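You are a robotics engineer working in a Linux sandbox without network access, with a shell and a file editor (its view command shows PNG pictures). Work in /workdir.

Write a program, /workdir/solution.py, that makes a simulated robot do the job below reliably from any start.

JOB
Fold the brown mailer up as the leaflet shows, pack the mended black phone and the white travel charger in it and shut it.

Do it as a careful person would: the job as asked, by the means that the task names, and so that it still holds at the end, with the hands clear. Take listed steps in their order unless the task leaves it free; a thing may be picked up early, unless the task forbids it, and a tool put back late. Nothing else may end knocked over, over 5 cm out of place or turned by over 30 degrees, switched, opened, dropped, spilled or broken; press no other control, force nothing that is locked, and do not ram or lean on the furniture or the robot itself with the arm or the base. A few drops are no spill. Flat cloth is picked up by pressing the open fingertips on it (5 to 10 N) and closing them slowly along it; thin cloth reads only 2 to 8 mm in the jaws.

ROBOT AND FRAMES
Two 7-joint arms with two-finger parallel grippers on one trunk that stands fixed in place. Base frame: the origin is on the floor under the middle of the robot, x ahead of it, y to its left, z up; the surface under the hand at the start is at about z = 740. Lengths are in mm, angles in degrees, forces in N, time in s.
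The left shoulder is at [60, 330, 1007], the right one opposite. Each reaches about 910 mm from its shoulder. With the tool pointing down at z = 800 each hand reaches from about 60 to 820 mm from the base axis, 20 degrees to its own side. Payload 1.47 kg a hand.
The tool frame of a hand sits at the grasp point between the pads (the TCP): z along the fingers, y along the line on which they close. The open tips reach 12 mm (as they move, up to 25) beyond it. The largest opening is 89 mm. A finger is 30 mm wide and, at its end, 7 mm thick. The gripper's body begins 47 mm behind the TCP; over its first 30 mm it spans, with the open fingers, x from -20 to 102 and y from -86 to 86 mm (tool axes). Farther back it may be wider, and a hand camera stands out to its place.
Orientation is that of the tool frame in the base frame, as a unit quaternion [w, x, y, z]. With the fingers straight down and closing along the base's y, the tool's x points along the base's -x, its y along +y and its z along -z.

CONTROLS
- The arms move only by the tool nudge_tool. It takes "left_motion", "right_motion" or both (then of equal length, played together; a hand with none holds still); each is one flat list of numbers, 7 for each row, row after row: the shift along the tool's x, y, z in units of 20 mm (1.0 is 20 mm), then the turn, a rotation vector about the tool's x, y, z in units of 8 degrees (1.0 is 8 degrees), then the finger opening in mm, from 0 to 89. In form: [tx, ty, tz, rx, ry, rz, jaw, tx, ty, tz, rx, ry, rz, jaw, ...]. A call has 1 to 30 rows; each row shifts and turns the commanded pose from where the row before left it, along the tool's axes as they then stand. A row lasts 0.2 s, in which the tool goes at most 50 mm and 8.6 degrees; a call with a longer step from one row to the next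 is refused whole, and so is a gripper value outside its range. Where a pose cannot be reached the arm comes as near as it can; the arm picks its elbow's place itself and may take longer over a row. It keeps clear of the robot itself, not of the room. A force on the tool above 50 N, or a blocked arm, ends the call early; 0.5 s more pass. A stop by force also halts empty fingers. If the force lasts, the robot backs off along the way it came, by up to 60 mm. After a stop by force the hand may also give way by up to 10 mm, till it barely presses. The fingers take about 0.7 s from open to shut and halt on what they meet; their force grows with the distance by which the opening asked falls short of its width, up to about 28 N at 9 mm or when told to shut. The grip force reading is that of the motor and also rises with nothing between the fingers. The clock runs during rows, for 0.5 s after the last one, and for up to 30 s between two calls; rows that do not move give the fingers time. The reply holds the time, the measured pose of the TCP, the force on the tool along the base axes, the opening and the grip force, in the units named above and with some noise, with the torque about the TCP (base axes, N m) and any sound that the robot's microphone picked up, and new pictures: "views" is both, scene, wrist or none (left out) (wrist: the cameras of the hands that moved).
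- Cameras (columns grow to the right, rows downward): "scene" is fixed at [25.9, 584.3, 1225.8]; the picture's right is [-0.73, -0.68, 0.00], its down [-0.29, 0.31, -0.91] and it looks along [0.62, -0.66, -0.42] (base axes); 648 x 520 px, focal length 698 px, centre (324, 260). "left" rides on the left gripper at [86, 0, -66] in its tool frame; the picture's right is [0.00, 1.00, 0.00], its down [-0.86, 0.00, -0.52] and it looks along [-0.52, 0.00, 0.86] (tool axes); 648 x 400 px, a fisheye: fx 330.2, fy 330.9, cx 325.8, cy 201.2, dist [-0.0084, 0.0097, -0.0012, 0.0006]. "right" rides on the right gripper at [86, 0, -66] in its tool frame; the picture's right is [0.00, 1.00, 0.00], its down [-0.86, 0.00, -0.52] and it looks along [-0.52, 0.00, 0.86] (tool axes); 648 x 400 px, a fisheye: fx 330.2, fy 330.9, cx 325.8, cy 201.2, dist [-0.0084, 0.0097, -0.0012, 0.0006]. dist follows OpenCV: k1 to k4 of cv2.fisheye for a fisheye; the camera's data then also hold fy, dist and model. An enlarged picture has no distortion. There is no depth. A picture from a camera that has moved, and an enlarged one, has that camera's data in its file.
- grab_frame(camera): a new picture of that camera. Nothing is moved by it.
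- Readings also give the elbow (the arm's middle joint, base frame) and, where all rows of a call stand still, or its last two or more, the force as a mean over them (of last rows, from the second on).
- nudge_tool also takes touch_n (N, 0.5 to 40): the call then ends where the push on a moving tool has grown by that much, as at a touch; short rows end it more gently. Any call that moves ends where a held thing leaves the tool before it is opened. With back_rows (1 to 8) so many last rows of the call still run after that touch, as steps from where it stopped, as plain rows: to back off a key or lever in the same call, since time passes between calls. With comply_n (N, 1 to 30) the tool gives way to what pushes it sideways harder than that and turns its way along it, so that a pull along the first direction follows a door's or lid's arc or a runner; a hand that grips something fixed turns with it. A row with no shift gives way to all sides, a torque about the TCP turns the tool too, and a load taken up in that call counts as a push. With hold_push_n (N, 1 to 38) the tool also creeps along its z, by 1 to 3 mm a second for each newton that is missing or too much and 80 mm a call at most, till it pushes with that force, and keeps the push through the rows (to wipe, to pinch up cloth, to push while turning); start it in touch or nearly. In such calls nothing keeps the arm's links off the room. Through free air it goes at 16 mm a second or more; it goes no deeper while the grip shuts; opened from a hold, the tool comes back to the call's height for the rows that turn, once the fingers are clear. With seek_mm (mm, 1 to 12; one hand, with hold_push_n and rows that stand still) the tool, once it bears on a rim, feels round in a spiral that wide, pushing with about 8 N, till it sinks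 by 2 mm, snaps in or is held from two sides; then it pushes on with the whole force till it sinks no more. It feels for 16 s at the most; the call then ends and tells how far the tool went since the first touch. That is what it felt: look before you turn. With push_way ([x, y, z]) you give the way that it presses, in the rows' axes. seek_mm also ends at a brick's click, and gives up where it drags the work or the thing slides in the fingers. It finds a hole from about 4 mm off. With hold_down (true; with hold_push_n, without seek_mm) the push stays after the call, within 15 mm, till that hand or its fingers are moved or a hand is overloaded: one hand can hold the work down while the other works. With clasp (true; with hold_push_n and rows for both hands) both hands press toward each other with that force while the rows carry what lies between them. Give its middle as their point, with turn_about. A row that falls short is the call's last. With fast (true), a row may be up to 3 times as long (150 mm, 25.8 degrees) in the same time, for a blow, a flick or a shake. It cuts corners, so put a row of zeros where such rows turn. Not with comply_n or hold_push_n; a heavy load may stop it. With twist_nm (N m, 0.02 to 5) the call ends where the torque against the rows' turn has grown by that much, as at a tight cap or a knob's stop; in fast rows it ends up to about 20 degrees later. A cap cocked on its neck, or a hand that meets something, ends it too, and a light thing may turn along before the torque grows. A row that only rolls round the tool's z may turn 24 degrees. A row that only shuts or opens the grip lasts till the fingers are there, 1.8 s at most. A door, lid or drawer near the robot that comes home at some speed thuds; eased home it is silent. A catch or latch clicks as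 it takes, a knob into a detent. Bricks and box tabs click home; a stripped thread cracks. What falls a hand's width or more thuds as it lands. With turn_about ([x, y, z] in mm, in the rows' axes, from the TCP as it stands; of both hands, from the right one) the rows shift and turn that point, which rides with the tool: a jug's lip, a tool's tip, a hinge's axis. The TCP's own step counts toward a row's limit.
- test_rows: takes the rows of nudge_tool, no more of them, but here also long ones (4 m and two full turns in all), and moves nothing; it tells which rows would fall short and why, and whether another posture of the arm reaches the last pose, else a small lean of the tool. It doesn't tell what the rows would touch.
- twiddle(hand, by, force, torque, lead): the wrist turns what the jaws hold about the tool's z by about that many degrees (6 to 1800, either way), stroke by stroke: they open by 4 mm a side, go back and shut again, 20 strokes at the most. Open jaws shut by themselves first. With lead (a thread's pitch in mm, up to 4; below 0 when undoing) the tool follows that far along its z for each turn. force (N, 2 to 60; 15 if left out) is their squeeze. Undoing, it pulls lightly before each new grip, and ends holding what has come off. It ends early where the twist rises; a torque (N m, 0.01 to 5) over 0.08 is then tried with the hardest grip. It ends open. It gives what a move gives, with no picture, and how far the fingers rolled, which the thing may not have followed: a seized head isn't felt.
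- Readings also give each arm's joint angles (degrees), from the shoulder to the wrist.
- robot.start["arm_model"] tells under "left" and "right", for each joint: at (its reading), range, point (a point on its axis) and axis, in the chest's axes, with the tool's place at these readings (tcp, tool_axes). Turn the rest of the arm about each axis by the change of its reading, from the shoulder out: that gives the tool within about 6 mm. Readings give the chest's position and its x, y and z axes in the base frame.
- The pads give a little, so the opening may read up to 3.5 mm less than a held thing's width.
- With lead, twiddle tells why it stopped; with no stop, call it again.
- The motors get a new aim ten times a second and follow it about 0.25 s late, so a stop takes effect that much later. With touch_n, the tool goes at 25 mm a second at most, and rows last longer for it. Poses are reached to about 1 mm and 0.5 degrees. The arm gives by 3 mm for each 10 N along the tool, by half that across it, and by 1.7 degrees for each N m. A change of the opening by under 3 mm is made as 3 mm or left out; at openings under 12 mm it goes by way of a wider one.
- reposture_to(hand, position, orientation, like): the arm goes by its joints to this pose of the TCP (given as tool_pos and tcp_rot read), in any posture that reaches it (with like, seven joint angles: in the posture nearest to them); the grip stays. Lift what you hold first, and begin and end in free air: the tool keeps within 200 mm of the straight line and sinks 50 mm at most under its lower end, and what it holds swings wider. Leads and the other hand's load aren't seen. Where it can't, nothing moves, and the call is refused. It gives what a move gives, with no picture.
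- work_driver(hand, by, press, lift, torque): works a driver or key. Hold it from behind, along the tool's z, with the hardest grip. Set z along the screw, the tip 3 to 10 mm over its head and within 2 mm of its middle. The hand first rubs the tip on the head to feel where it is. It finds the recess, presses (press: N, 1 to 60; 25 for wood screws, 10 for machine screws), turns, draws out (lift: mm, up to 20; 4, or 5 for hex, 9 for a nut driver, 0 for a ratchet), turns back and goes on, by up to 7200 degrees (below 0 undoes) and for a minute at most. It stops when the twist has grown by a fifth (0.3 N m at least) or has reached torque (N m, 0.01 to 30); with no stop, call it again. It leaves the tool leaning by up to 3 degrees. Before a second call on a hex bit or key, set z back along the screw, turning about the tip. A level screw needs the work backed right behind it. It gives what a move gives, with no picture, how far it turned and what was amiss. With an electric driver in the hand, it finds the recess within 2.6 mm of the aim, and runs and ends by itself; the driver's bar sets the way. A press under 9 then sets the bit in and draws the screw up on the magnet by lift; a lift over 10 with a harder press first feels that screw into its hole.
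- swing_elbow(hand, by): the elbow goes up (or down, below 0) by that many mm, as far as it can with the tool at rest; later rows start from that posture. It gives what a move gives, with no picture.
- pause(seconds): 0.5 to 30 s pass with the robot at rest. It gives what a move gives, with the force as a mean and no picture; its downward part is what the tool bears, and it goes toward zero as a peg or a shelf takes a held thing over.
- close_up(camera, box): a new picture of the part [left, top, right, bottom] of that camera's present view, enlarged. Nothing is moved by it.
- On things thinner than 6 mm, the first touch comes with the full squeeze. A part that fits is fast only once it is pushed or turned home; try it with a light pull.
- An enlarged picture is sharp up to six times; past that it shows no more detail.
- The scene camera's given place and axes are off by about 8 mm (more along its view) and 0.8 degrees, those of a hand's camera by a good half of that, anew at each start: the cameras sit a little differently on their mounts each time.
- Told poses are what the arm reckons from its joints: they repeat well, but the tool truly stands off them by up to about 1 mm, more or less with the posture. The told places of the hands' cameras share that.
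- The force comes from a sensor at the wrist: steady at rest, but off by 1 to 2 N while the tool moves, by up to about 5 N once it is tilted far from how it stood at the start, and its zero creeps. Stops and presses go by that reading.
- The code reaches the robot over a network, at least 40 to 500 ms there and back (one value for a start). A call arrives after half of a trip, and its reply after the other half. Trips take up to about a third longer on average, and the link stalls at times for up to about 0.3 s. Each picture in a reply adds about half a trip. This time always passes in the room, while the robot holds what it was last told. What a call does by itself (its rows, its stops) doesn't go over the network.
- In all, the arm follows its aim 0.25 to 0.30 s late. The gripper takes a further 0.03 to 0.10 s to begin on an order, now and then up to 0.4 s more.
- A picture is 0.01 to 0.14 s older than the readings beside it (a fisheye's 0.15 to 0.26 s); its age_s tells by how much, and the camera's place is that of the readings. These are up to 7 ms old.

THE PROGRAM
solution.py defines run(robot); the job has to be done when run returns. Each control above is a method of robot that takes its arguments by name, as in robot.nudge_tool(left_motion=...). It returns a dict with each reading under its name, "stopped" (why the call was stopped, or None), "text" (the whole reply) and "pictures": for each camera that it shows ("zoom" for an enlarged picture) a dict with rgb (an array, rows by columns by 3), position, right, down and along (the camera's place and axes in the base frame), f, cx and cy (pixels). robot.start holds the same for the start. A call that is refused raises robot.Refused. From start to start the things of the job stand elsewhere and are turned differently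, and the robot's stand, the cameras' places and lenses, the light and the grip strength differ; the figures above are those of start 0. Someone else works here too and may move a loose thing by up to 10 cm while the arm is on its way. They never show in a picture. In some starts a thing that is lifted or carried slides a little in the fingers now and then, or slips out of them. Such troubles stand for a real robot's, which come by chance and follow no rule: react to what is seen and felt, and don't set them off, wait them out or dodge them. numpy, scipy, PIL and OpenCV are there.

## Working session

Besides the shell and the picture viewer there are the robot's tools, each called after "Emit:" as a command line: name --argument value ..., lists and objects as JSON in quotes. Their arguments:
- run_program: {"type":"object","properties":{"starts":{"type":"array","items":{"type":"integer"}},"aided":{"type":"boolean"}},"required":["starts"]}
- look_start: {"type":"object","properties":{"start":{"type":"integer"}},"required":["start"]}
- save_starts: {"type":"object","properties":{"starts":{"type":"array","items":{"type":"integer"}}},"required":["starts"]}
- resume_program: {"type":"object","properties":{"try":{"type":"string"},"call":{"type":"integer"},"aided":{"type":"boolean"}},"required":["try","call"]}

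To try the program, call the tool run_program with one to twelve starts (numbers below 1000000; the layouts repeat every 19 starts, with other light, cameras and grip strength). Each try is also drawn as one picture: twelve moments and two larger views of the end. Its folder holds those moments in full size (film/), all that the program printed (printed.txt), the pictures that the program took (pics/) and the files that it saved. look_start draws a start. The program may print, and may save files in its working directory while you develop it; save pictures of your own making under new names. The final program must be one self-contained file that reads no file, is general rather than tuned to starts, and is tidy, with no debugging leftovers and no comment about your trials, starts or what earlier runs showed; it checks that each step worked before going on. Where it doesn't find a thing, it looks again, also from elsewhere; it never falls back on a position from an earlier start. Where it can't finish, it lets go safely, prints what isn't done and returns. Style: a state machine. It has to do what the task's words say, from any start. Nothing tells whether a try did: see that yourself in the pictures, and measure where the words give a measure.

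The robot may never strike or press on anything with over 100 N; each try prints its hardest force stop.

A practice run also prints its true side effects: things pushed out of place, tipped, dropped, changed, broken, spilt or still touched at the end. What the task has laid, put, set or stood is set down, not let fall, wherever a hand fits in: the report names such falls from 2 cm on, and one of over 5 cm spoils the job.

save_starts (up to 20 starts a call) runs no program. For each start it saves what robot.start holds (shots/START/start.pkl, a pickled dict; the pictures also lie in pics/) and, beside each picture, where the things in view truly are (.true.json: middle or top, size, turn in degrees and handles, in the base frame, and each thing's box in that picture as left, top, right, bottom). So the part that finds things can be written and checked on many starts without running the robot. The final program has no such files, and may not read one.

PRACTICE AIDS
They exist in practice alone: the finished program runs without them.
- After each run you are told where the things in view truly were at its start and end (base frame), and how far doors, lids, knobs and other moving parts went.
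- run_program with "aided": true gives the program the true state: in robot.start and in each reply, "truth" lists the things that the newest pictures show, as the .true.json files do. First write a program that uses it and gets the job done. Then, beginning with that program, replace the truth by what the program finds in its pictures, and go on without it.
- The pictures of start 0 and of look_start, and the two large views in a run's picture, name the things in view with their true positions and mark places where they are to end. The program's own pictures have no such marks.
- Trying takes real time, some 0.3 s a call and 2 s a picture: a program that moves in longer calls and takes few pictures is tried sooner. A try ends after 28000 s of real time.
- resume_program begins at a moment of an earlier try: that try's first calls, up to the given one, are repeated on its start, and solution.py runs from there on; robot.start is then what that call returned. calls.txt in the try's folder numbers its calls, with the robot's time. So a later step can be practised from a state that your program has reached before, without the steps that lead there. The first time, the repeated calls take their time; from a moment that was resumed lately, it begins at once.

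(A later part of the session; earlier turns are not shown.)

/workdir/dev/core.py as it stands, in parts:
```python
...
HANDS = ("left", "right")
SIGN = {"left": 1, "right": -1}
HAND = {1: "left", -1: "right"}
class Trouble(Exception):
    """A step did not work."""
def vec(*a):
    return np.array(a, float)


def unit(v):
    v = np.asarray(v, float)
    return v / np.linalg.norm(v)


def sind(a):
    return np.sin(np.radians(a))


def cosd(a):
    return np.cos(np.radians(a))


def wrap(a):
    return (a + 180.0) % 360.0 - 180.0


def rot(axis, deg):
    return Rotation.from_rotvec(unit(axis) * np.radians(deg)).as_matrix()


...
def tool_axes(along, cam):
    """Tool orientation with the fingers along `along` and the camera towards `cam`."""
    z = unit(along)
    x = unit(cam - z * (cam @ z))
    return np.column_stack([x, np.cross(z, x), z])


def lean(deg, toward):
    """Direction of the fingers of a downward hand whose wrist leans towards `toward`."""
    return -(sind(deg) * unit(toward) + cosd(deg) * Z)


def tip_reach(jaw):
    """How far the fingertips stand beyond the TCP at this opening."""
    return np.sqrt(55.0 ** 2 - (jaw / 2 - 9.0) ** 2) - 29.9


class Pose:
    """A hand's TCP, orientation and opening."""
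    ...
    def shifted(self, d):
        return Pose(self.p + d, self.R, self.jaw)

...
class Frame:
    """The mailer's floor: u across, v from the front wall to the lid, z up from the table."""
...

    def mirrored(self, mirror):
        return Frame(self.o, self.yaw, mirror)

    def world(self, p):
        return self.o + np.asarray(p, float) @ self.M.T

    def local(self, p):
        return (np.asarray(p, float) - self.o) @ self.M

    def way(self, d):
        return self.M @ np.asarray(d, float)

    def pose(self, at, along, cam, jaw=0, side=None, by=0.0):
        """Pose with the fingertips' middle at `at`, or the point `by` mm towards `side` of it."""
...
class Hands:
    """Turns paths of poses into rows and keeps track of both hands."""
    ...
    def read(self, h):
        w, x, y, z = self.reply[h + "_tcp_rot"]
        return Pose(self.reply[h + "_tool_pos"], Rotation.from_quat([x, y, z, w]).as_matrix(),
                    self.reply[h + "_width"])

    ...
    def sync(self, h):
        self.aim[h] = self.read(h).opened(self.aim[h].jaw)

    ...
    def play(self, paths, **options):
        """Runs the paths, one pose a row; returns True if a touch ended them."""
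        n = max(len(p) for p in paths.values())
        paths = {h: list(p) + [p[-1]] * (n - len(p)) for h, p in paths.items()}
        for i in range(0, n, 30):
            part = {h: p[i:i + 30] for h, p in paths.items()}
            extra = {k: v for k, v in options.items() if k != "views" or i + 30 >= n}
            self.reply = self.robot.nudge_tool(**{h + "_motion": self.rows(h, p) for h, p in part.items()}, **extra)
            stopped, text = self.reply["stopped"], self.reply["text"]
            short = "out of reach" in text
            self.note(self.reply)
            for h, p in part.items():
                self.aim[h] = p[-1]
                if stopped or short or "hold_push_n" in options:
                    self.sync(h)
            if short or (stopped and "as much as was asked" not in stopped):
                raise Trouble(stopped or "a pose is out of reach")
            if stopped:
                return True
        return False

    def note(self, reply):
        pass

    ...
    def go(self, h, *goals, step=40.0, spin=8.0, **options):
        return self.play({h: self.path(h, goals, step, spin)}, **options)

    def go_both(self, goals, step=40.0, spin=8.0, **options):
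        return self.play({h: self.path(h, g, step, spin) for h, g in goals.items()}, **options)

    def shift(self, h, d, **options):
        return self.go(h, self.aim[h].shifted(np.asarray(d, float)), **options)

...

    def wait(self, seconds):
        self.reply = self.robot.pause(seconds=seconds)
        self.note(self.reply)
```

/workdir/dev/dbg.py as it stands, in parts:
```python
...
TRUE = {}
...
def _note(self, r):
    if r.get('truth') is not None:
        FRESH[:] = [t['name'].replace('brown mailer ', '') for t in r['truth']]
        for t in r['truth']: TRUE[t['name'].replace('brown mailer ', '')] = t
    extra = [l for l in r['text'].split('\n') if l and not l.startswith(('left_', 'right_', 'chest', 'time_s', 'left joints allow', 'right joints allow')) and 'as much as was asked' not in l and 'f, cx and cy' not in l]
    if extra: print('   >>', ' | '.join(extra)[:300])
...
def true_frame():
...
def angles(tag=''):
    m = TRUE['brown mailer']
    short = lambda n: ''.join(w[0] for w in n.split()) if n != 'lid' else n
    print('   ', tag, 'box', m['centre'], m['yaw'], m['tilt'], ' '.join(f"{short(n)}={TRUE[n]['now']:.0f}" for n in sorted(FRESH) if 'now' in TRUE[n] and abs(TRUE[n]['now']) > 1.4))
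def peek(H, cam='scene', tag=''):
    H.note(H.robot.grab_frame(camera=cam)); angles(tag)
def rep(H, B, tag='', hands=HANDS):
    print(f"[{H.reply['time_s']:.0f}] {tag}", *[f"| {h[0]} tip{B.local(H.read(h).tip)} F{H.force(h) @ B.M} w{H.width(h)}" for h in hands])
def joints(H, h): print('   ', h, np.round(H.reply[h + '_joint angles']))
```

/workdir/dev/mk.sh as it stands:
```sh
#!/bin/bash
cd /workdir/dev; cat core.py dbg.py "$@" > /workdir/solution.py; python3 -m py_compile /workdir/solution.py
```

View /workdir/tmp/leaf.png

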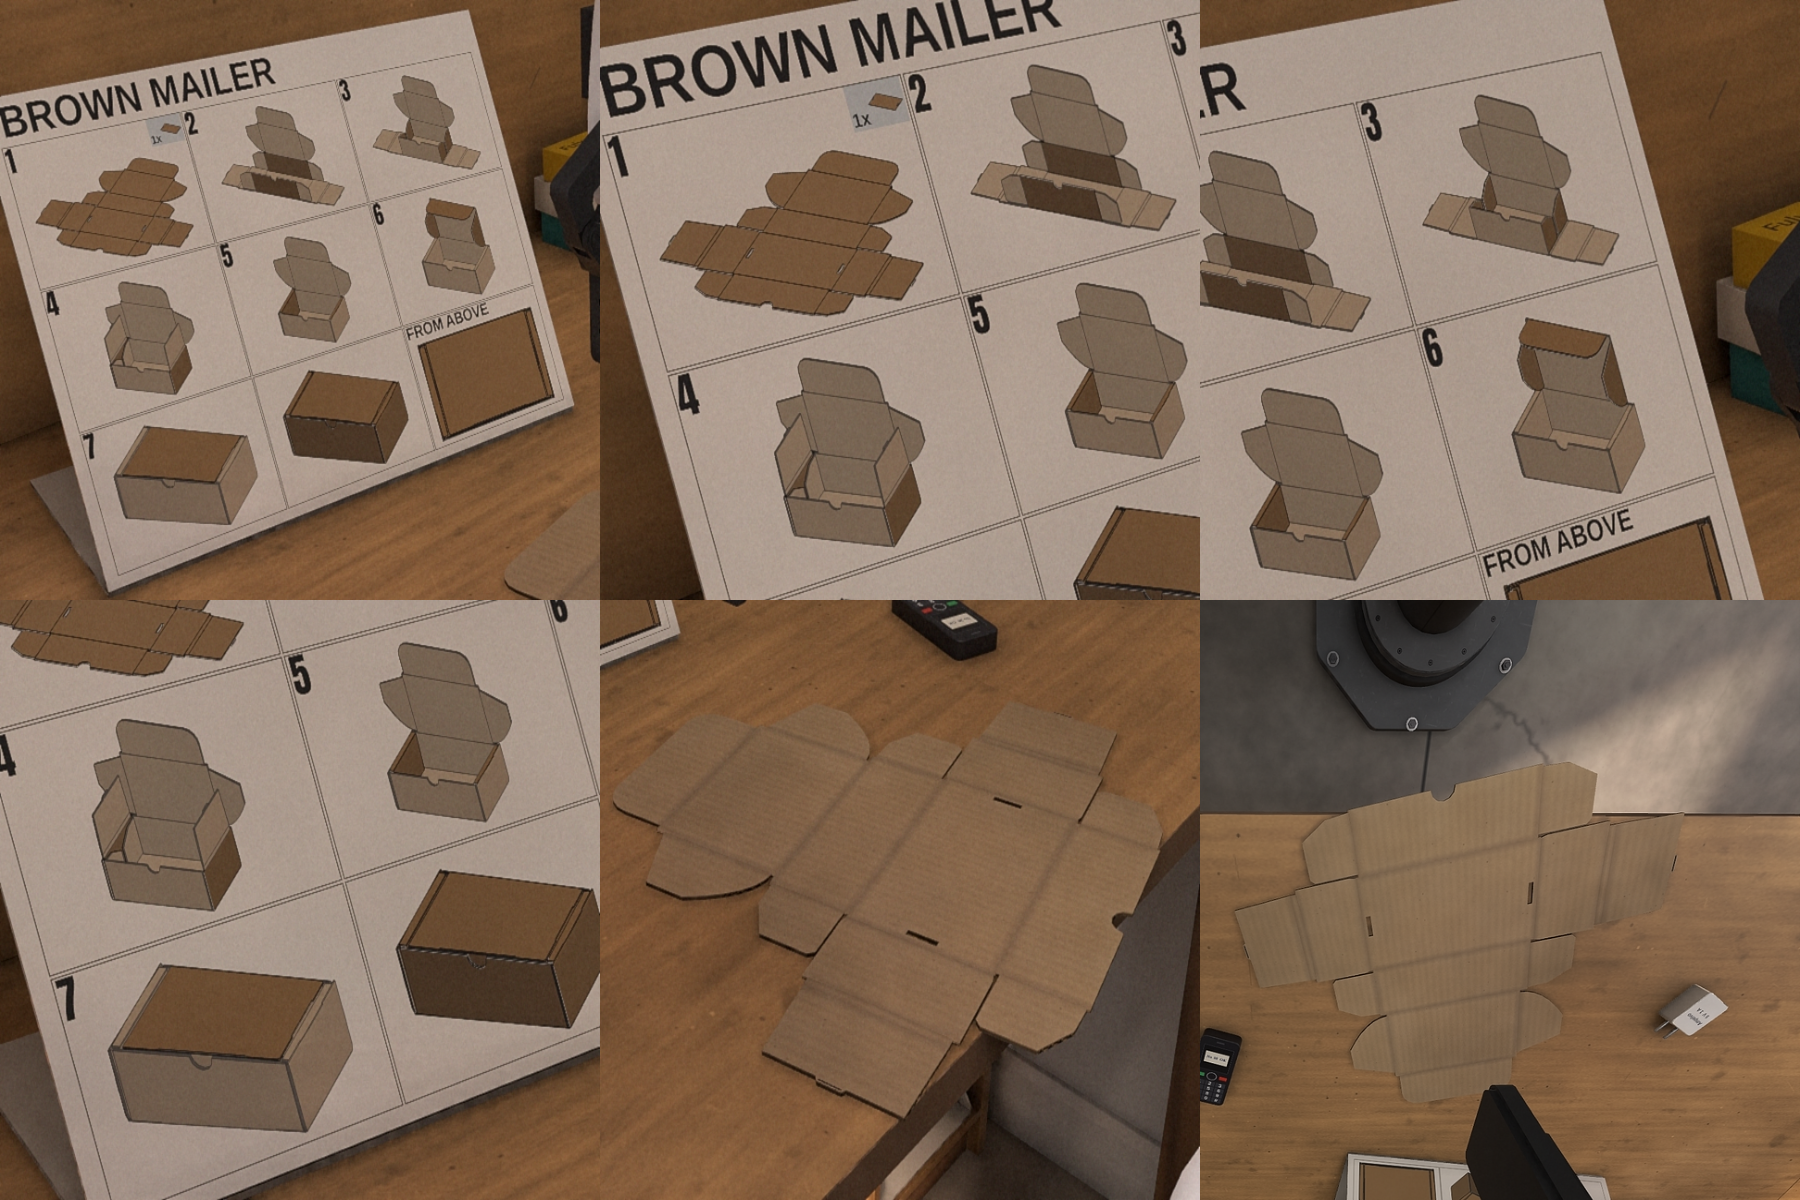

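```bash
cd /workdir/dev; cat ../runs/013_start11/printed.txt | head -30; cat > e7.py <<'EOF'
def run(robot):
    H = Hands(robot); H.note(robot.start); B = true_frame(); angles('start')
    def two(B, pts, z):
        return {h: Pose(B.world((*pts[h], z + tip_reach(0))), tool_axes(-Z, -X), 0) for h in HANDS}
    def stroke(B, B2, pts, n):
        H.go_both({h: [two(B, pts, 80)[h], two(B, pts, 10)[h]] for h in HANDS})
        H.play({h: [H.aim[h]] * 3 for h in HANDS}, hold_push_n=n); rep(H, B, 'press')
        z = {h: B.local(H.aim[h].tip)[2] for h in HANDS}
        m = 20
        Fs = [Frame(B.o + (B2.o - B.o) * k, B.yaw + (B2.yaw - B.yaw) * k) for k in np.arange(1, m + 1) / m]
        H.play({h: [two(F, pts, z[h])[h] for F in Fs] for h in HANDS}, hold_push_n=n); rep(H, B2, 'turned')
        H.go_both({h: [H.aim[h].shifted(80 * Z)] for h in HANDS}, views='scene'); angles(f'want {B2.o} {B2.yaw}')
    stroke(B, Frame(B.o + vec(30, -20, 0), B.yaw + 45), {'left': (-185, 0), 'right': (185, 0)}, 5)
    B = true_frame()
    stroke(B, Frame(vec(520, -42, 740), 0), {'left': (0, 180), 'right': (0, -82)}, 5)
    for h in HANDS: joints(H, h)
EOF
./mk.sh e7.py
```

```text
    start box [493.0, -6.0, 741.0] -90.0 0 
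[10] touch | l tip[-0.1 -0.6  3. ] F[0.4 0.1 0.5] w88.8 | r tip[325.2 -91.2 235.1] F[ 0.1 -0.3  0. ] w0.0
[12] press | l tip[ 0.1 -0.4  2.8] F[-0.8 -1.4  4.6] w88.8 | r tip[325.1 -91.4 235.2] F[ 0.  -0.2  0. ] w0.0
[14] turned | l tip[-0.3  1.4  2.7] F[-1.   0.7  5.7] w88.8 | r tip[325.1 -91.3 235.1] F[-0.1 -0.3  0. ] w0.0
     box [491.0, -7.0, 741.0] -89.0 0 
[0.1, 0.06, -0.16]
[16] press | l tip[-0.3  1.3  2.7] F[-2.1 -1.   9.6] w89.2 | r tip[325.1 -91.4 235.2] F[ 0.  -0.2 -0. ] w0.0
[18] turned | l tip[3.2 0.6 1.6] F[ 1.9 -0.1  9.6] w90.7 | r tip[325.2 -91.4 235.1] F[ 0.  -0.2  0. ] w0.0
     box [491.0, -7.0, 741.0] -89.0 0 
[-0.02, -0.16, -0.21]
   >> stopped in row 8 (left hand): the held thing left the tool; the commanded pose is now the measured one
Traceback (most recent call last):
  File "solution.py", line 252, in run
    H.go(h, P(B2, z), step=5, hold_push_n=6, views='wrist'); rep(H, B, 'moved'); angles()
    ~~~~^^^^^^^^^^^^^^^^^^^^^^^^^^^^^^^^^^^^^^^^^^^^^^^^^^^
  File "solution.py", line 192, in go
    return self.play({h: self.path(h, goals, step, spin)}, **options)
           ~~~~~~~~~^^^^^^^^^^^^^^^^^^^^^^^^^^^^^^^^^^^^^^^^^^^^^^^^^
  File "solution.py", line 158, in play
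    raise Trouble(stopped or "a pose is out of reach")
<run_path>.Trouble: stopped in row 8 (left hand): the held thing left the tool; the commanded pose is now the measured one
```

Emit:
run_program --starts '[11]' --aided true

```text
start 11: the program ran to its end; ended at 20 s after 8 calls; force stops 0; side effects: none; picture: runs/014_start11/film.png
truly, at the start (base frame, mm): brown mailer middle [493.0, -6.0, 741.0], turned -90.0 degrees; mended black phone middle [528.0, -349.0, 748.0], turned -25.0 degrees; brown mailer inside top [497.0, -6.0, 743.0], turned -90.0 degrees; white travel charger middle [544.0, 284.0, 751.0], turned 104.0 degrees; brown mailer right back ear middle [573.0, -113.0, 741.0], turned to 0.0 degrees (shut 90.0, open 0.0); brown mailer right inner wall middle [492.0, -191.0, 741.0], turned to -0.0 degrees (shut 90.0, open 0.0); brown mailer right lid wing middle [655.0, -106.0, 741.0], turned to 0.0 degrees (shut 90.0, open 0.0); brown mailer right wall top middle [492.0, -158.0, 741.0], turned to -0.0 degrees (shut 90.0, open 0.0); brown mailer right outer wall middle [492.0, -125.0, 741.0], turned to -0.0 degrees (shut 90.0, open 0.0); brown mailer left front ear middle [413.0, 102.0, 741.0], turned to -0.0 degrees (shut 90.0, open 0.0); brown mailer lid middle [655.0, -6.0, 741.0], turned to -0.0 degrees (shut 90.0, open 0.0); brown mailer back wall middle [575.0, -6.0, 741.0], turned to -0.0 degrees (shut 90.0, open 0.0); brown mailer left outer wall middle [494.0, 114.0, 741.0], turned to -0.0 degrees (shut 90.0, open 0.0); brown mailer front wall middle [411.0, -5.0, 741.0], turned to 0.0 degrees (shut 90.0, open 0.0); brown mailer right front ear middle [412.0, -113.0, 741.0], turned to -0.0 degrees (shut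 90.0, open 0.0); brown mailer left wall top middle [494.0, 147.0, 741.0], turned to -0.0 degrees (shut 90.0, open 0.0)
truly, at the end (base frame, mm): brown mailer middle [506.0, -35.0, 742.0], turned -43.0 degrees; mended black phone middle [528.0, -349.0, 748.0], turned -25.0 degrees; brown mailer inside top [508.0, -32.0, 743.0], turned -43.0 degrees; white travel charger middle [544.0, 284.0, 751.0], turned 104.0 degrees; brown mailer left lid wing middle [545.0, 152.0, 742.0], turned to -0.0 degrees (shut 90.0, open 0.0); brown mailer right front ear middle [529.0, -167.0, 742.0], turned to 0.1 degrees (shut 90.0, open 0.0); brown mailer left back ear middle [482.0, 98.0, 742.0], turned to 0.2 degrees (shut 90.0, open 0.0); brown mailer right outer wall middle [592.0, -116.0, 742.0], turned to 0.0 degrees (shut 90.0, open 0.0); brown mailer front wall middle [450.0, -94.0, 742.0], turned to 0.0 degrees (shut 90.0, open 0.0); brown mailer right wall top middle [617.0, -139.0, 742.0], turned to -0.1 degrees (shut 90.0, open 0.0); brown mailer lid middle [617.0, 84.0, 742.0], turned to 0.0 degrees (shut 90.0, open 0.0); brown mailer back wall middle [562.0, 25.0, 742.0], turned to -0.0 degrees (shut 90.0, open 0.0); brown mailer right inner wall middle [641.0, -162.0, 742.0], turned to 0.1 degrees (shut 90.0, open 0.0); brown mailer left outer wall middle [419.0, 47.0, 742.0], turned to 0.1 degrees (shut 90.0, open 0.0); brown mailer right back ear middle [639.0, -50.0, 742.0], turned to 0.1 degrees (shut 90.0, open 0.0); brown mailer left wall top middle [394.0, 70.0, 742.0], turned to -0.1 degrees (shut 90.0, open 0.0)
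truly, parts that move: brown mailer right back ear turns from 90 (shut) to 0 (open) degrees: 0 at the start, 0 to 0.1 on the way, 0.1 at the end; brown mailer right inner wall turns from 90 (shut) to 0 (open) degrees: -0 at the start, -0 to 0.1 on the way, 0.1 at the end; brown mailer right lid wing turns from 90 (shut) to 0 (open) degrees: 0 at the start, 0 to 0 on the way, 0 at the end; brown mailer right wall top turns from 90 (shut) to 0 (open) degrees: -0 at the start, -0.1 to -0 on the way, -0.1 at the end; brown mailer right outer wall turns from 90 (shut) to 0 (open) degrees: -0 at the start, -0 to -0 on the way, 0 at the end; brown mailer left front ear turns from 90 (shut) to 0 (open) degrees: -0 at the start, -0 to -0 on the way, 0 at the end; brown mailer lid turns from 90 (shut) to 0 (open) degrees: -0 at the start, -0 to 0.1 on the way, 0 at the end; brown mailer back wall turns from 90 (shut) to 0 (open) degrees: -0 at the start, -0.1 to -0 on the way, -0 at the end
    start box [493.0, -6.0, 741.0] -90.0 0 
[4] press | l tip[-185.2   -0.1    4.4] F[ 0.3 -0.   0.3] w0.0 | r tip[184.8  -0.1   3.2] F[ 0.1 -0.   0.1] w0.0
[9] turned | l tip[-185.8   -0.6    2.6] F[-0.9  1.4  4.9] w0.0 | r tip[185.6  -0.6  -0.1] F[-0.4 -2.3  3.5] w0.0
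    want [523.2 -25.6 740. ] -45.31214530962205 box [487.0, -42.0, 742.0] -71.0 0 
[14] press | l tip[  0.3 181.1   2.7] F[-0.3 -0.3  1.1] w0.0 | r tip[  0.9 -82.3   2.7] F[ 0.1 -0.3  1. ] w0.0
[18] turned | l tip[  0.5 181.3   2.7] F[2.4 0.4 5.7] w0.0 | r tip[ -0.2 -83.3   2.8] F[-2.  -0.4  4. ] w0.0
    want [520. -42. 740.] 0 box [506.0, -35.0, 742.0] -43.0 0 
    left [  30.   15.   -7.  120.    2.   46. -159.]
    right [ -21.   22.   48.  118.  -22.   49. -140.]
```

```bash
cd /workdir/dev; cat > e8.py <<'EOF'
def run(robot):
    H = Hands(robot); H.note(robot.start); B = true_frame(); angles('start')
    def press(h, P, n, **o):
        H.go(h, P.shifted(60 * Z), P.shifted(8 * Z))
        H.go(h, P.shifted(-8 * Z), step=3, touch_n=3)
        H.play({h: [H.aim[h]] * 8}, hold_push_n=n, push_way=list(H.aim[h].R.T @ -Z), **o)
    H.go('left', B.pose((-170, 0, 200), -Z, -Y))
    press('right', B.pose((60, 0, 3), lean(10, X), -Y), 25, hold_down=True); rep(H, B, 'hold')
    h = 'left'
    for name, along, cam, jaw, by in (('vert', -Z, -Y, 0, 0), ('xcorner', lean(25, -X), -X, 0, 15), ('ycorner', lean(25, -X), -Y, 0, 4), ('open', -Z, -Y, 30, 0)):
        P = B.pose((-120, -15, 3), along, cam, jaw, side=-Z + .01 * X, by=by)
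        press(h, P, 6); rep(H, B, name)
        for k in range(2):
            H.play({h: [H.aim[h].shifted(B.way(Y) * 2 * i) for i in range(1, 8)]}, hold_push_n=6, push_way=list(H.aim[h].R.T @ -Z)); rep(H, B, '  slid')
        H.shift(h, 30 * Z)
    # table friction: the left pushes the edge of the side wall, the right presses with 10 N
    H.shift('right', 20 * Z); press('right', B.pose((0, 0, 3), -Z, -Y), 10, hold_down=True); rep(H, B, 'hold')
    press(h, B.pose((-245, 28, 0), -Z, X), 3); H.shift(h, 1.3 * Z)
    for k in range(5):
        H.shift(h, B.way(X) * (13 if k == 0 else 1.5), step=2); rep(H, B, 'push')
    H.shift(h, 50 * Z, views='wrist'); angles()
EOF
./mk.sh e8.py
```

```text
(no output)
```

Emit:
run_program --starts '[11]' --aided true

```text
start 11: the program ran to its end; ended at 88 s after 44 calls; force stops 0; side effects: parcel is still touched; picture: runs/015_start11/film.png
truly, at the start (base frame, mm): brown mailer middle [493.0, -6.0, 741.0], turned -90.0 degrees; mended black phone middle [528.0, -349.0, 748.0], turned -25.0 degrees; brown mailer inside top [497.0, -6.0, 743.0], turned -90.0 degrees; white travel charger middle [544.0, 284.0, 751.0], turned 104.0 degrees; brown mailer right back ear middle [573.0, -113.0, 741.0], turned to 0.0 degrees (shut 90.0, open 0.0); brown mailer right inner wall middle [492.0, -191.0, 741.0], turned to -0.0 degrees (shut 90.0, open 0.0); brown mailer right lid wing middle [655.0, -106.0, 741.0], turned to 0.0 degrees (shut 90.0, open 0.0); brown mailer right wall top middle [492.0, -158.0, 741.0], turned to -0.0 degrees (shut 90.0, open 0.0); brown mailer right outer wall middle [492.0, -125.0, 741.0], turned to -0.0 degrees (shut 90.0, open 0.0); brown mailer left front ear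 middle [413.0, 102.0, 741.0], turned to -0.0 degrees (shut 90.0, open 0.0); brown mailer lid middle [655.0, -6.0, 741.0], turned to -0.0 degrees (shut 90.0, open 0.0); brown mailer back wall middle [575.0, -6.0, 741.0], turned to -0.0 degrees (shut 90.0, open 0.0); brown mailer left outer wall middle [494.0, 114.0, 741.0], turned to -0.0 degrees (shut 90.0, open 0.0); brown mailer front wall middle [411.0, -5.0, 741.0], turned to 0.0 degrees (shut 90.0, open 0.0); brown mailer right front ear middle [412.0, -113.0, 741.0], turned to -0.0 degrees (shut 90.0, open 0.0); brown mailer left wall top middle [494.0, 147.0, 741.0], turned to -0.0 degrees (shut 90.0, open 0.0)
truly, at the end (base frame, mm): brown mailer middle [497.0, -5.0, 741.0], turned -91.0 degrees; mended black phone middle [528.0, -349.0, 748.0], turned -25.0 degrees; brown mailer inside top [501.0, -5.0, 743.0], turned -91.0 degrees; white travel charger middle [544.0, 284.0, 751.0], turned 104.0 degrees; brown mailer front wall middle [415.0, -4.0, 742.0], turned to 0.0 degrees (shut 90.0, open 0.0); brown mailer left inner wall middle [499.0, 180.0, 742.0], turned to 0.3 degrees (shut 90.0, open 0.0); brown mailer back wall middle [579.0, -6.0, 741.0], turned to 0.0 degrees (shut 90.0, open 0.0); brown mailer left wall top middle [499.0, 147.0, 742.0], turned to 0.3 degrees (shut 90.0, open 0.0); brown mailer right outer wall middle [495.0, -124.0, 742.0], turned to 0.1 degrees (shut 90.0, open 0.0); brown mailer left outer wall middle [498.0, 114.0, 742.0], turned to 0.1 degrees (shut 90.0, open 0.0); brown mailer right front ear middle [415.0, -112.0, 742.0], turned to 0.0 degrees (shut 90.0, open 0.0); brown mailer left front ear middle [418.0, 103.0, 742.0], turned to 0.0 degrees (shut 90.0, open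 0.0); brown mailer right back ear middle [576.0, -114.0, 742.0], turned to 0.0 degrees (shut 90.0, open 0.0); brown mailer left back ear middle [579.0, 101.0, 742.0], turned to 0.0 degrees (shut 90.0, open 0.0); brown mailer right wall top middle [495.0, -158.0, 742.0], turned to -0.0 degrees (shut 90.0, open 0.0); brown mailer lid middle [659.0, -7.0, 742.0], turned to -0.0 degrees (shut 90.0, open 0.0)
truly, parts that move: brown mailer right back ear turns from 90 (shut) to 0 (open) degrees: 0 at the start, 0 to 0 on the way, 0 at the end; brown mailer right inner wall turns from 90 (shut) to 0 (open) degrees: -0 at the start, -0 to -0 on the way, -0 at the end; brown mailer right lid wing turns from 90 (shut) to 0 (open) degrees: 0 at the start, 0 to 0 on the way, 0 at the end; brown mailer right wall top turns from 90 (shut) to 0 (open) degrees: -0 at the start, -0 to -0 on the way, -0 at the end; brown mailer right outer wall turns from 90 (shut) to 0 (open) degrees: -0 at the start, -0 to 0.1 on the way, 0.1 at the end; brown mailer left front ear turns from 90 (shut) to 0 (open) degrees: -0 at the start, -0 to -0 on the way, 0 at the end; brown mailer lid turns from 90 (shut) to 0 (open) degrees: -0 at the start, -0 to -0 on the way, -0 at the end; brown mailer back wall turns from 90 (shut) to 0 (open) degrees: -0 at the start, -0 to -0 on the way, 0 at the end
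    start box [493.0, -6.0, 741.0] -90.0 0 
[8] hold | l tip[-170.3   -0.8  199.8] F[ 0.1 -0.4  0.1] w0.0 | r tip[59.4  1.3  2.4] F[ 5.3 -7.4 22.2] w0.0
[14] vert | l tip[-120.9  -15.9    2.8] F[-0.9 -2.4  5.6] w0.0 | r tip[59.2  1.6  2.5] F[ 5.4 -7.2 23.9] w0.0
[16]   slid | l tip[-119.8   -3.     2.5] F[ 0.1 -2.9  6. ] w0.0 | r tip[59.1  1.8  2.5] F[ 5.2 -7.  23.6] w0.0
[18]   slid | l tip[-119.8   11.6    2.6] F[ 0.4 -2.7  5.2] w0.0 | r tip[59.2  1.8  2.5] F[ 5.  -6.8 23.8] w0.0
[33] xcorner | l tip[-107.5  -14.8    8.9] F[-0.8 -2.8  6. ] w0.0 | r tip[58.4  2.3  2.6] F[ 4.1 -5.6 24.4] w0.0
[35]   slid | l tip[-106.4   -1.9    8.9] F[ 0.  -3.7  5.7] w0.0 | r tip[58.4  2.4  2.6] F[ 3.9 -5.2 24.1] w0.0
[37]   slid | l tip[-107.1   13.1    9. ] F[ 0.6 -3.2  5.4] w0.0 | r tip[58.3  2.6  2.6] F[ 3.8 -5.2 24.2] w0.0
[51] ycorner | l tip[-115.9  -15.8    3.8] F[-0.3 -3.   5.7] w0.0 | r tip[58.5  3.   2.5] F[ 3.2 -4.4 23.5] w0.0
[53]   slid | l tip[-116.7   -1.3    4.2] F[ 0.  -2.7  3.8] w0.0 | r tip[58.4  3.1  2.5] F[ 4.2 -6.3 26.4] w0.0
[56]   slid | l tip[-116.2   11.5    3.8] F[ 0.  -4.3  6.5] w0.0 | r tip[58.4  3.2  2.4] F[ 4.  -5.8 25.8] w0.0
[62] open | l tip[-120.2  -14.5    2.7] F[-0.3 -2.8  6. ] w30.0 | r tip[58.3  3.4  2.5] F[ 3.8 -5.4 25.6] w0.0
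[64]   slid | l tip[-119.7   -0.6    2.7] F[-0.5 -4.   7. ] w30.0 | r tip[58.2  3.5  2.5] F[ 3.8 -5.1 25.6] w0.0
[66]   slid | l tip[-120.1   14.     2.7] F[ 0.2 -2.   3.5] w30.0 | r tip[58.   3.5  2.4] F[ 2.3 -3.5 22.8] w0.0
[73] hold | l tip[-120.4   14.1   30. ] F[ 0.  -0.4  0.2] w30.0 | r tip[0.3 0.2 2.5] F[ 2.3 -2.   9.1] w0.0
[83] push | l tip[-233.4   27.3   -0.4] F[-2.3 -1.5  0.9] w0.0 | r tip[0.2 0.4 2.5] F[ 2.1 -1.9  9.5] w0.0
[84] push | l tip[-233.4   27.5   -0.3] F[-4.1 -1.1  0.8] w0.0 | r tip[0.2 0.4 2.5] F[ 2.3 -1.8  9.4] w0.0
[85] push | l tip[-233.2   27.7   -0.3] F[-5.8 -0.8  0.9] w0.0 | r tip[0.3 0.5 2.5] F[ 2.2 -1.6  9.5] w0.0
[86] push | l tip[-232.2   28.6    0. ] F[-6.3 -0.2  0.8] w0.0 | r tip[0.5 0.6 2.5] F[ 2.7 -1.6 10.2] w0.0
[87] push | l tip[-231.4   28.7    0. ] F[-7.1  0.7  0.6] w0.0 | r tip[0.7 0.7 2.5] F[ 3.1 -1.6  9.9] w0.0
     box [497.0, -5.0, 741.0] -91.0 0
```

```bash
cd /workdir/dev; python3 - <<'EOF'
s=open('core.py').read()
s=s.replace('''    def mirrored(self, mirror):
        return Frame(self.o, self.yaw, mirror)
''','''    def mirrored(self, mirror):
        return Frame(self.o, self.yaw, mirror)

    def flap(self, hinge, outward):
        """Frame of a flap: the origin on its hinge, v the way it lies when flat, u away from the robot or lid."""
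        v = self.way((*outward, 0))
        return Frame(self.world((*hinge, 0)), np.degrees(np.arctan2(-v[0], v[1])))
''')
s=s.replace('''    def wait(self, seconds):''','''    def settle(self, h):
        """Takes out what is left between the aim and the pose of a hand in free air."""
        goal = self.aim[h]
        self.sync(h)
        if np.linalg.norm(goal.p - self.aim[h].p) > 0.4:
            self.go(h, goal)

    def touch(self, h, d, step=2.0, newtons=3.0):
        """Moves by d at most; True if the hand met something on the way."""
        return self.shift(h, d, step=step, touch_n=newtons)

    def push(self, h, way, newtons, path, **options):
        way = [round(float(c), 4) for c in self.aim[h].R.T @ unit(way)]
        self.play({h: path}, hold_push_n=newtons, push_way=way, **options)

    def lift(self, ways):
        """Takes hands straight off what they touch."""
        self.go_both({h: [self.aim[h].shifted(d)] for h, d in ways.items()})
        for h in ways:
            self.sync(h)

    def wait(self, seconds):''')
open('core.py','w').write(s)
EOF
cat > steps.py <<'EOF'


def on_arc(angle, r, off=0.0, u=0.0):
    """The point r from a flap's hinge with the flap at this angle, `off` beneath its middle plane."""
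    return vec(u, r * cosd(angle) + off * sind(angle), 1.5 + r * sind(angle) - off * cosd(angle))


class Job:
    def __init__(self, robot):
        self.H = Hands(robot)
        self.table = 740.0

    def hold(self, h, pose, newtons=18):
        """Presses the work on the table with shut fingers, and keeps pressing."""
        H = self.H
        H.go(h, pose.shifted(7 * Z))
        if not H.touch(h, -16 * Z, step=3):
            raise Trouble("the holding hand did not meet the card")
        H.push(h, -Z, newtons, [H.aim[h]] * 6, hold_down=True)

    def prise(self, h, F, length, u, cam, newtons=8, angle=44):
        """Pushes on the edge of a flat flap and takes it up by friction, so that it stays a little raised."""
        H = self.H
        at = lambda p: F.pose(p, lean(TILT, Y), cam, side=-Y, by=3.5)
        H.go(h, at((u, length + 9, 9)))
        if not H.touch(h, -16 * Z):
            raise Trouble("the finger did not meet the table")
        rep(H, F, 'table', [h])
        H.shift(h, 0.6 * Z)
        if not H.touch(h, F.way(-20 * Y), step=1.5):
            raise Trouble("the finger did not meet the flap")
        rep(H, F, 'edge', [h])
        H.push(h, F.way(-Y), newtons, [H.aim[h]] * 3)
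        rep(H, F, 'pushed', [h])
        start = H.aim[h]
        path = [start.shifted(F.way(on_arc(a, length) - on_arc(0, length))) for a in np.linspace(4, angle, 11)]
        H.push(h, F.way(-on_arc(angle / 2, 1e3)), newtons, path, views='wrist')
        rep(H, F, 'lifted', [h]); angles()
        H.lift({h: F.way((0, 30, 5))})

    def turn_blank(self):
        H, B = self.H, self.locate()
        self.side = 1 if wrap(B.yaw + 90) > 0 else -1
        goal = Frame((np.clip(480, self.edge + 120, self.edge + 175), -60 * self.side, self.table), 90 * self.side - 90)
        swing = wrap(goal.yaw - B.yaw)

        def notch(F, h, u, z):
            return F.mirrored(-SIGN[h]).pose((u + 15, 116, z), lean(2, -X), X if h == HAND[-self.side] else X)

        def both(F, u, z):
            return {h: notch(F, h, u, z) for h in HANDS}
        H.go_both({h: [notch(B, h, 122, 120), notch(B, h, 122, 9)] for h in HANDS})
        rep(H, B, 'above')
        z = {}
        for h in HANDS:
            H.touch(h, -16 * Z)
            z[h] = B.local(H.aim[h].tip)[2] + 0.7
        rep(H, B, 'table')
        H.go_both({h: [notch(B, h, 122, z[h]), notch(B, h, 95, z[h])] for h in HANDS}, step=8)
        rep(H, B, 'in')
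        n = int(max(abs(swing) / 4, np.linalg.norm(goal.o - B.o) / 12)) + 2
        c0, c1 = B.world((0, 42, 0)), goal.world((0, 42, 0))
        frames = [Frame(c0 + (c1 - c0) * k - rot(Z, B.yaw + swing * k) @ (42 * Y), B.yaw + swing * k) for k in np.arange(1, n + 1) / n]
        H.play({h: [notch(F, h, 95, z[h]) for F in frames] for h in HANDS})
        rep(H, goal, 'turned')
        for h in HANDS: joints(H, h)
        H.go_both({h: [notch(goal, h, 110, z[h] + 1), notch(goal, h, 112, 120)] for h in HANDS})
        B = self.locate(); angles(f'want {goal.o} {goal.yaw}')

    def back_wall(self):
        H, B = self.H, self.locate()
        self.side = 1 if wrap(B.yaw + 90) > 0 else -1
        B = B.mirrored(self.side)
        worker, holder = HAND[self.side], HAND[-self.side]
        tuck = Frame(B.world((0, 212, 0)), B.yaw, self.side)
        H.go_both({worker: [tuck.pose((0, 70, 100), lean(TILT, Y), -X)], holder: [B.pose((0, 150, 100), lean(30, -Y), -X)]})
        self.hold(holder, B.pose((0, 175, 3), lean(30, -Y), -X))
        self.prise(worker, tuck, 56, 0, -X)
        H.lift({holder: 30 * Z}); peek(H)
        H.go_both({worker: [B.pose((0, 290, 30), lean(55, Y), -X)], holder: [B.pose((0, -28, 40), lean(55, -Y), -X)]})
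        self.hold(holder, B.pose((0, -28, 6), lean(55, -Y), -X), 20)
        rep(H, B, 'held')
        F = Frame(B.world((0, 51.5, 0)), B.yaw, self.side)
        at = lambda a, r, tilt, off=5: F.pose(on_arc(a, r, off), lean(tilt, Y), -X)
        H.go(worker, at(2, 235, 55, 2), at(2, 203, 55, 2), step=12, views='wrist'); angles('under')
        H.go(worker, *[at(a, 198, 55) for a in range(8, 73, 8)], step=25, views='wrist'); angles('up'); rep(H, B)
        H.go(worker, at(72, 48, 55), step=20, views='wrist'); angles('slid'); rep(H, B)
        H.go(worker, *[at(a, 48, np.interp(a, (72, 130), (55, 10)), 4) for a in range(80, 141, 10)], step=10, views='wrist'); angles('folded'); rep(H, B)
        H.wait(7)
        H.go(worker, *[at(a, 48, np.interp(a, (72, 130), (55, 10)), 4) for a in range(130, 69, -10)], F.pose((0, 70, 70), lean(55, Y), -X), step=15)
        H.lift({holder: 40 * Z}); peek(H)

    def front_wall(self):
        H, B = self.H, self.locate()
        self.side = 1 if wrap(B.yaw + 90) > 0 else -1
        B = B.mirrored(self.side)
        holder, worker = HAND[self.side], HAND[-self.side]
        F = Frame(B.world((0, -51.5, 0)), B.yaw + 180, -self.side)
        H.go_both({worker: [F.pose((-25, 75, 100), lean(TILT, Y), X)],
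                   holder: [B.pose((0, 150, 260), lean(20, Y), -X), B.pose((-30, 15, 260), lean(28, -X), -X)]})
        self.hold(holder, B.pose((-20, 15, 10), lean(28, -X), -X))
        self.prise(worker, F, 61, -26, X); peek(H)
        at = lambda a, r, tilt, off=4: F.pose(on_arc(a, r, off, 35), lean(tilt, Y), X)
        H.go(worker, at(6, 85, 55, 2), at(6, 52, 55, 2), step=12, views='wrist'); angles('under')
        arc = [at(a, 48, np.interp(a, (72, 140), (55, 25))) for a in range(20, 141, 10)]
        H.go(worker, *arc, step=10, views='wrist'); angles('folded'); rep(H, B)
        H.wait(7)
        H.go(worker, *arc[::-1][:8], F.pose((35, 60, 80), lean(40, Y), X), step=15)
        H.lift({holder: 240 * Z}); peek(H)
EOF
cat > aid.py <<'EOF'
def _locate(self):
    self.H.note(self.H.robot.grab_frame(camera='scene'))
    return true_frame()
Job.locate = _locate
def begin(robot, edge=345):
    J = Job(robot); J.H.note(robot.start); J.edge = edge
    return J
def attempt(J, *names):
    for n in names:
        print('==', n, 't=%.0f' % J.H.reply['time_s'])
        try:
            getattr(J, n)()
        except Trouble as e:
            print('TROUBLE', e); rep(J.H, true_frame()); peek(J.H)
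            for h in HANDS: joints(J.H, h)
            return False
    return True
TILT = 18
EOF
cat > mk.sh <<'EOF'
#!/bin/bash
cd /workdir/dev; (cat core.py steps.py dbg.py aid.py; echo "def run(robot):"; echo "    $1") > /workdir/solution.py; python3 -m py_compile /workdir/solution.py
EOF
./mk.sh "attempt(begin(robot), 'turn_blank', 'back_wall', 'front_wall')"
```

```text
(no output)
```

Emit:
run_program --starts '[11]' --aided true

```text
start 11: the program ran to its end; ended at 122 s after 54 calls; force stops 0; side effects: none; picture: runs/016_start11/film.png
truly, at the start (base frame, mm): brown mailer middle [493.0, -6.0, 741.0], turned -90.0 degrees; mended black phone middle [528.0, -349.0, 748.0], turned -25.0 degrees; brown mailer inside top [497.0, -6.0, 743.0], turned -90.0 degrees; white travel charger middle [544.0, 284.0, 751.0], turned 104.0 degrees; brown mailer right back ear middle [573.0, -113.0, 741.0], turned to 0.0 degrees (shut 90.0, open 0.0); brown mailer right inner wall middle [492.0, -191.0, 741.0], turned to -0.0 degrees (shut 90.0, open 0.0); brown mailer right lid wing middle [655.0, -106.0, 741.0], turned to 0.0 degrees (shut 90.0, open 0.0); brown mailer right wall top middle [492.0, -158.0, 741.0], turned to -0.0 degrees (shut 90.0, open 0.0); brown mailer right outer wall middle [492.0, -125.0, 741.0], turned to -0.0 degrees (shut 90.0, open 0.0); brown mailer left front ear middle [413.0, 102.0, 741.0], turned to -0.0 degrees (shut 90.0, open 0.0); brown mailer lid middle [655.0, -6.0, 741.0], turned to -0.0 degrees (shut 90.0, open 0.0); brown mailer back wall middle [575.0, -6.0, 741.0], turned to -0.0 degrees (shut 90.0, open 0.0); brown mailer left outer wall middle [494.0, 114.0, 741.0], turned to -0.0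 degrees (shut 90.0, open 0.0); brown mailer front wall middle [411.0, -5.0, 741.0], turned to 0.0 degrees (shut 90.0, open 0.0); brown mailer right front ear middle [412.0, -113.0, 741.0], turned to -0.0 degrees (shut 90.0, open 0.0); brown mailer left wall top middle [494.0, 147.0, 741.0], turned to -0.0 degrees (shut 90.0, open 0.0)
truly, at the end (base frame, mm): brown mailer middle [469.0, 33.0, 742.0], turned -152.0 degrees; mended black phone middle [528.0, -349.0, 748.0], turned -25.0 degrees; brown mailer inside top [471.0, 29.0, 743.0], turned -152.0 degrees; white travel charger middle [544.0, 284.0, 751.0], turned 104.0 degrees; brown mailer front wall middle [431.0, 105.0, 742.0], turned to 0.0 degrees (shut 90.0, open 0.0); brown mailer left front ear middle [527.0, 154.0, 742.0], turned to 0.0 degrees (shut 90.0, open 0.0); brown mailer right front ear middle [337.0, 53.0, 742.0], turned to 0.0 degrees (shut 90.0, open 0.0); brown mailer left outer wall middle [574.0, 88.0, 742.0], turned to 0.0 degrees (shut 90.0, open 0.0); brown mailer left wall top middle [604.0, 104.0, 742.0], turned to 0.0 degrees (shut 90.0, open 0.0); brown mailer left inner wall middle [634.0, 120.0, 742.0], turned to -0.0 degrees (shut 90.0, open 0.0); brown mailer right outer wall middle [364.0, -23.0, 742.0], turned to 0.0 degrees (shut 90.0, open 0.0); brown mailer back wall middle [508.0, -40.0, 742.0], turned to 0.0 degrees (shut 90.0, open 0.0); brown mailer left back ear middle [602.0, 12.0, 742.0], turned to 0.2 degrees (shut 90.0, open 0.0); brown mailer right wall top middle [334.0, -39.0, 742.0], turned to 0.2 degrees (shut 90.0, open 0.0); brown mailer right back ear middle [412.0, -89.0, 742.0], turned to 0.1 degrees (shut 90.0, open 0.0); brown mailer right inner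 wall middle [305.0, -54.0, 742.0], turned to -0.0 degrees (shut 90.0, open 0.0)
truly, parts that move: brown mailer right back ear turns from 90 (shut) to 0 (open) degrees: 0 at the start, 0 to 0.1 on the way, 0.1 at the end; brown mailer right inner wall turns from 90 (shut) to 0 (open) degrees: -0 at the start, -0 to -0 on the way, -0 at the end; brown mailer right lid wing turns from 90 (shut) to 0 (open) degrees: 0 at the start, 0 to 0.1 on the way, 0.1 at the end; brown mailer right wall top turns from 90 (shut) to 0 (open) degrees: -0 at the start, -0 to 0.2 on the way, 0.2 at the end; brown mailer right outer wall turns from 90 (shut) to 0 (open) degrees: -0 at the start, -0 to -0 on the way, 0 at the end; brown mailer left front ear turns from 90 (shut) to 0 (open) degrees: -0 at the start, -0 to -0 on the way, 0 at the end; brown mailer lid turns from 90 (shut) to 0 (open) degrees: -0 at the start, -0 to -0 on the way, 0 at the end; brown mailer back wall turns from 90 (shut) to 0 (open) degrees: -0 at the start, -0 to -0 on the way, 0 at the end
== turn_blank t=0
   >> taken
[10] above | l tip[-137.4  115.9    8.7] F[ 0.3 -0.1  0.3] w0.0 | r tip[137.2 115.4   8.6] F[ 0.2 -0.2 -0.1] w0.0
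[14] table | l tip[-136.9  116.2    0.7] F[ 0.  -0.2  0.4] w0.0 | r tip[136.9 115.4   0.2] F[ 0.2 -0.3  0.8] w0.0
[16] in | l tip[-110.6  117.     2.5] F[-1.5 -0.1  2.7] w0.0 | r tip[110.5 116.9   3.1] F[ 1.7 -0.9  3.2] w0.0
[21] turned | l tip[-111.3  115.9    3.1] F[-1.7 -1.9  5.6] w0.0 | r tip[110.1 119.5   3.2] F[0.5 3.7 7.9] w0.0
    left [34. 49.  3. 79. -5. 51. 39.]
    right [118.  51. -78. 134.  66.  58. 176.]
   >> taken
    want [480.  60. 740.] -180 box [467.0, 34.0, 742.0] -152.0 0 
== back_wall t=24
   >> taken
[38] table | r tip[ 0.3 68.6  1.2] F[0.4 0.2 2.2] w0.0
[42] edge | r tip[ 0.4 54.7  3.2] F[-0.3 -1.1  2.1] w0.0
[43] pushed | r tip[-0.5 48.5  3.9] F[-0.3  1.2  3.1] w0.0
[46] lifted | r tip[-0.2 -0.7 28. ] F[-0.6 -0.3  0.1] w0.0
     box [468.0, 32.0, 742.0] -152.0 0 
   >> taken
     box [468.0, 33.0, 742.0] -152.0 0 
[55] held | l tip[  1.  -26.8   8.5] F[-2.  -5.4 17.6] w0.0 | r tip[ -0.2 290.1  30.4] F[-1.  -1.   0.7] w0.0
    under box [468.0, 32.0, 741.0] -152.0 0 
    up box [468.0, 32.0, 741.0] -152.0 0 
[60]  | l tip[  1.1 -26.5   8.5] F[-1.8 -5.3 19.8] w0.0 | r tip[  0.4 116.9 188.1] F[-1.1 -0.8  0.5] w0.0
    slid box [468.0, 32.0, 741.0] -152.0 0 
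[63]  | l tip[  1.1 -26.3   8.5] F[-1.9 -4.9 19.5] w0.0 | r tip[ 0.4 70.7 45.3] F[-1.2 -1.   0.7] w0.0
    folded box [468.0, 32.0, 741.0] -152.0 0 
[66]  | l tip[  1.2 -26.3   8.6] F[-1.9 -4.5 19.8] w0.0 | r tip[ 0.4 17.2 35.1] F[-0.4 -0.   0.2] w0.0
   >> taken
     box [468.0, 32.0, 742.0] -152.0 0 
== front_wall t=79
   >> taken
[94] table | l tip[-25.1  73.4   0.9] F[-0.3  0.4 -0.1] w0.0
[97] edge | l tip[-25.2  62.2   2.3] F[-0.6  0.1 -0.2] w0.0
[99] pushed | l tip[-25.1  56.8   3.2] F[-0.5  3.5  5.3] w0.0
[102] lifted | l tip[-25.   15.2  35.5] F[-0.5  0.1 -0.1] w0.0
     box [469.0, 33.0, 741.0] -152.0 0 
   >> taken
     box [469.0, 33.0, 741.0] -152.0 0 
    under box [469.0, 33.0, 741.0] -152.0 0 
    folded box [469.0, 33.0, 741.0] -152.0 0 
[109]  | l tip[ 34.7 -17.3  36.6] F[-0.8 -0.1 -0.2] w0.0 | r tip[-18.   15.    9.4] F[-5.6 -0.9 18.7] w0.0
   >> taken
     box [469.0, 33.0, 742.0] -152.0 0
```

```bash
cd /workdir/dev; python3 - <<'EOF'
s=open('steps.py').read()
s=s.replace("at = lambda p: F.pose(p, lean(TILT, Y), cam, side=-Y, by=3.5)","at = lambda p: F.pose(p, lean(8, Y), cam, 44, side=Y, by=22)")
s=s.replace("H.go(h, at((u, length + 9, 9)))","H.go(h, at((u, length + 9, 40)), at((u, length + 9, 8)))")
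s=s.replace("H.shift(h, 0.6 * Z)","H.shift(h, 0.4 * Z)")
s=s.replace("""            return F.mirrored(-SIGN[h]).pose((u + 15, 116, z), lean(2, -X), X if h == HAND[-self.side] else X)
""","""            out = -SIGN[h] * X
            return F.pose(out * (u + 15) + (0, 119, z), lean(2, -out), self.side * X)
""")
s=s.replace("notch(B, h, 95, z[h])","notch(B, h, 111, z[h])").replace("notch(F, h, 95, z[h])","notch(F, h, 111, z[h])").replace("notch(goal, h, 110, z[h] + 1), notch(goal, h, 112, 120)","notch(goal, h, 122, z[h] + 1), notch(goal, h, 122, 120)").replace("+ 0.7","+ 0.3")
s=s.replace("B.pose((0, 175, 3), lean(30, -Y), -X))","B.pose((0, 160, 3), lean(30, -Y), -X))")
s=s.replace("H.go(worker, at(2, 235, 55, 2)","if TRUE['tuck flap']['now'] < 8: raise Trouble('flat')\n        H.go(worker, at(2, 235, 55, 2)")
open('steps.py','w').write(s)
s=open('core.py').read()
s=s.replace('''            if short or (stopped and "as much as was asked" not in stopped):''','''            if short or (stopped and "as much as was asked" not in stopped and "left the tool" not in stopped):''')
open('core.py','w').write(s)
s=open('dbg.py').read()
s=s.replace("if l and not","if l and l != 'taken' and not")
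open('dbg.py','w').write(s)
EOF
python3 -c "
import json,glob
n=set()
for f in glob.glob('../shots/*/pics/*.true.json'):
    n|={t['name'] for t in json.load(open(f))['things']}
print(n)"
./mk.sh "attempt(begin(robot), 'turn_blank', 'back_wall', 'front_wall')"
```

```text
{'brown mailer left lid wing', 'mended black phone', 'brown mailer right outer wall', 'brown mailer lid', 'brown mailer left inner wall', 'brown mailer back wall', 'brown mailer front wall', 'brown mailer right inner wall', 'brown mailer left outer wall', 'brown mailer', 'brown mailer right back ear', 'white travel charger', 'brown mailer left front ear', 'brown mailer right wall top', 'brown mailer tuck flap', 'brown mailer right lid wing', 'brown mailer left back ear', 'brown mailer left wall top', 'brown mailer inside', 'brown mailer right front ear'}
```

```bash
cd /workdir/dev; sed -i "s/if TRUE\['tuck flap'\]\['now'\] < 8/if 'tuck flap' in FRESH and TRUE['tuck flap']['now'] < 8/" steps.py; ./mk.sh "attempt(begin(robot), 'turn_blank', 'back_wall', 'front_wall')"
```

```text
(no output)
```

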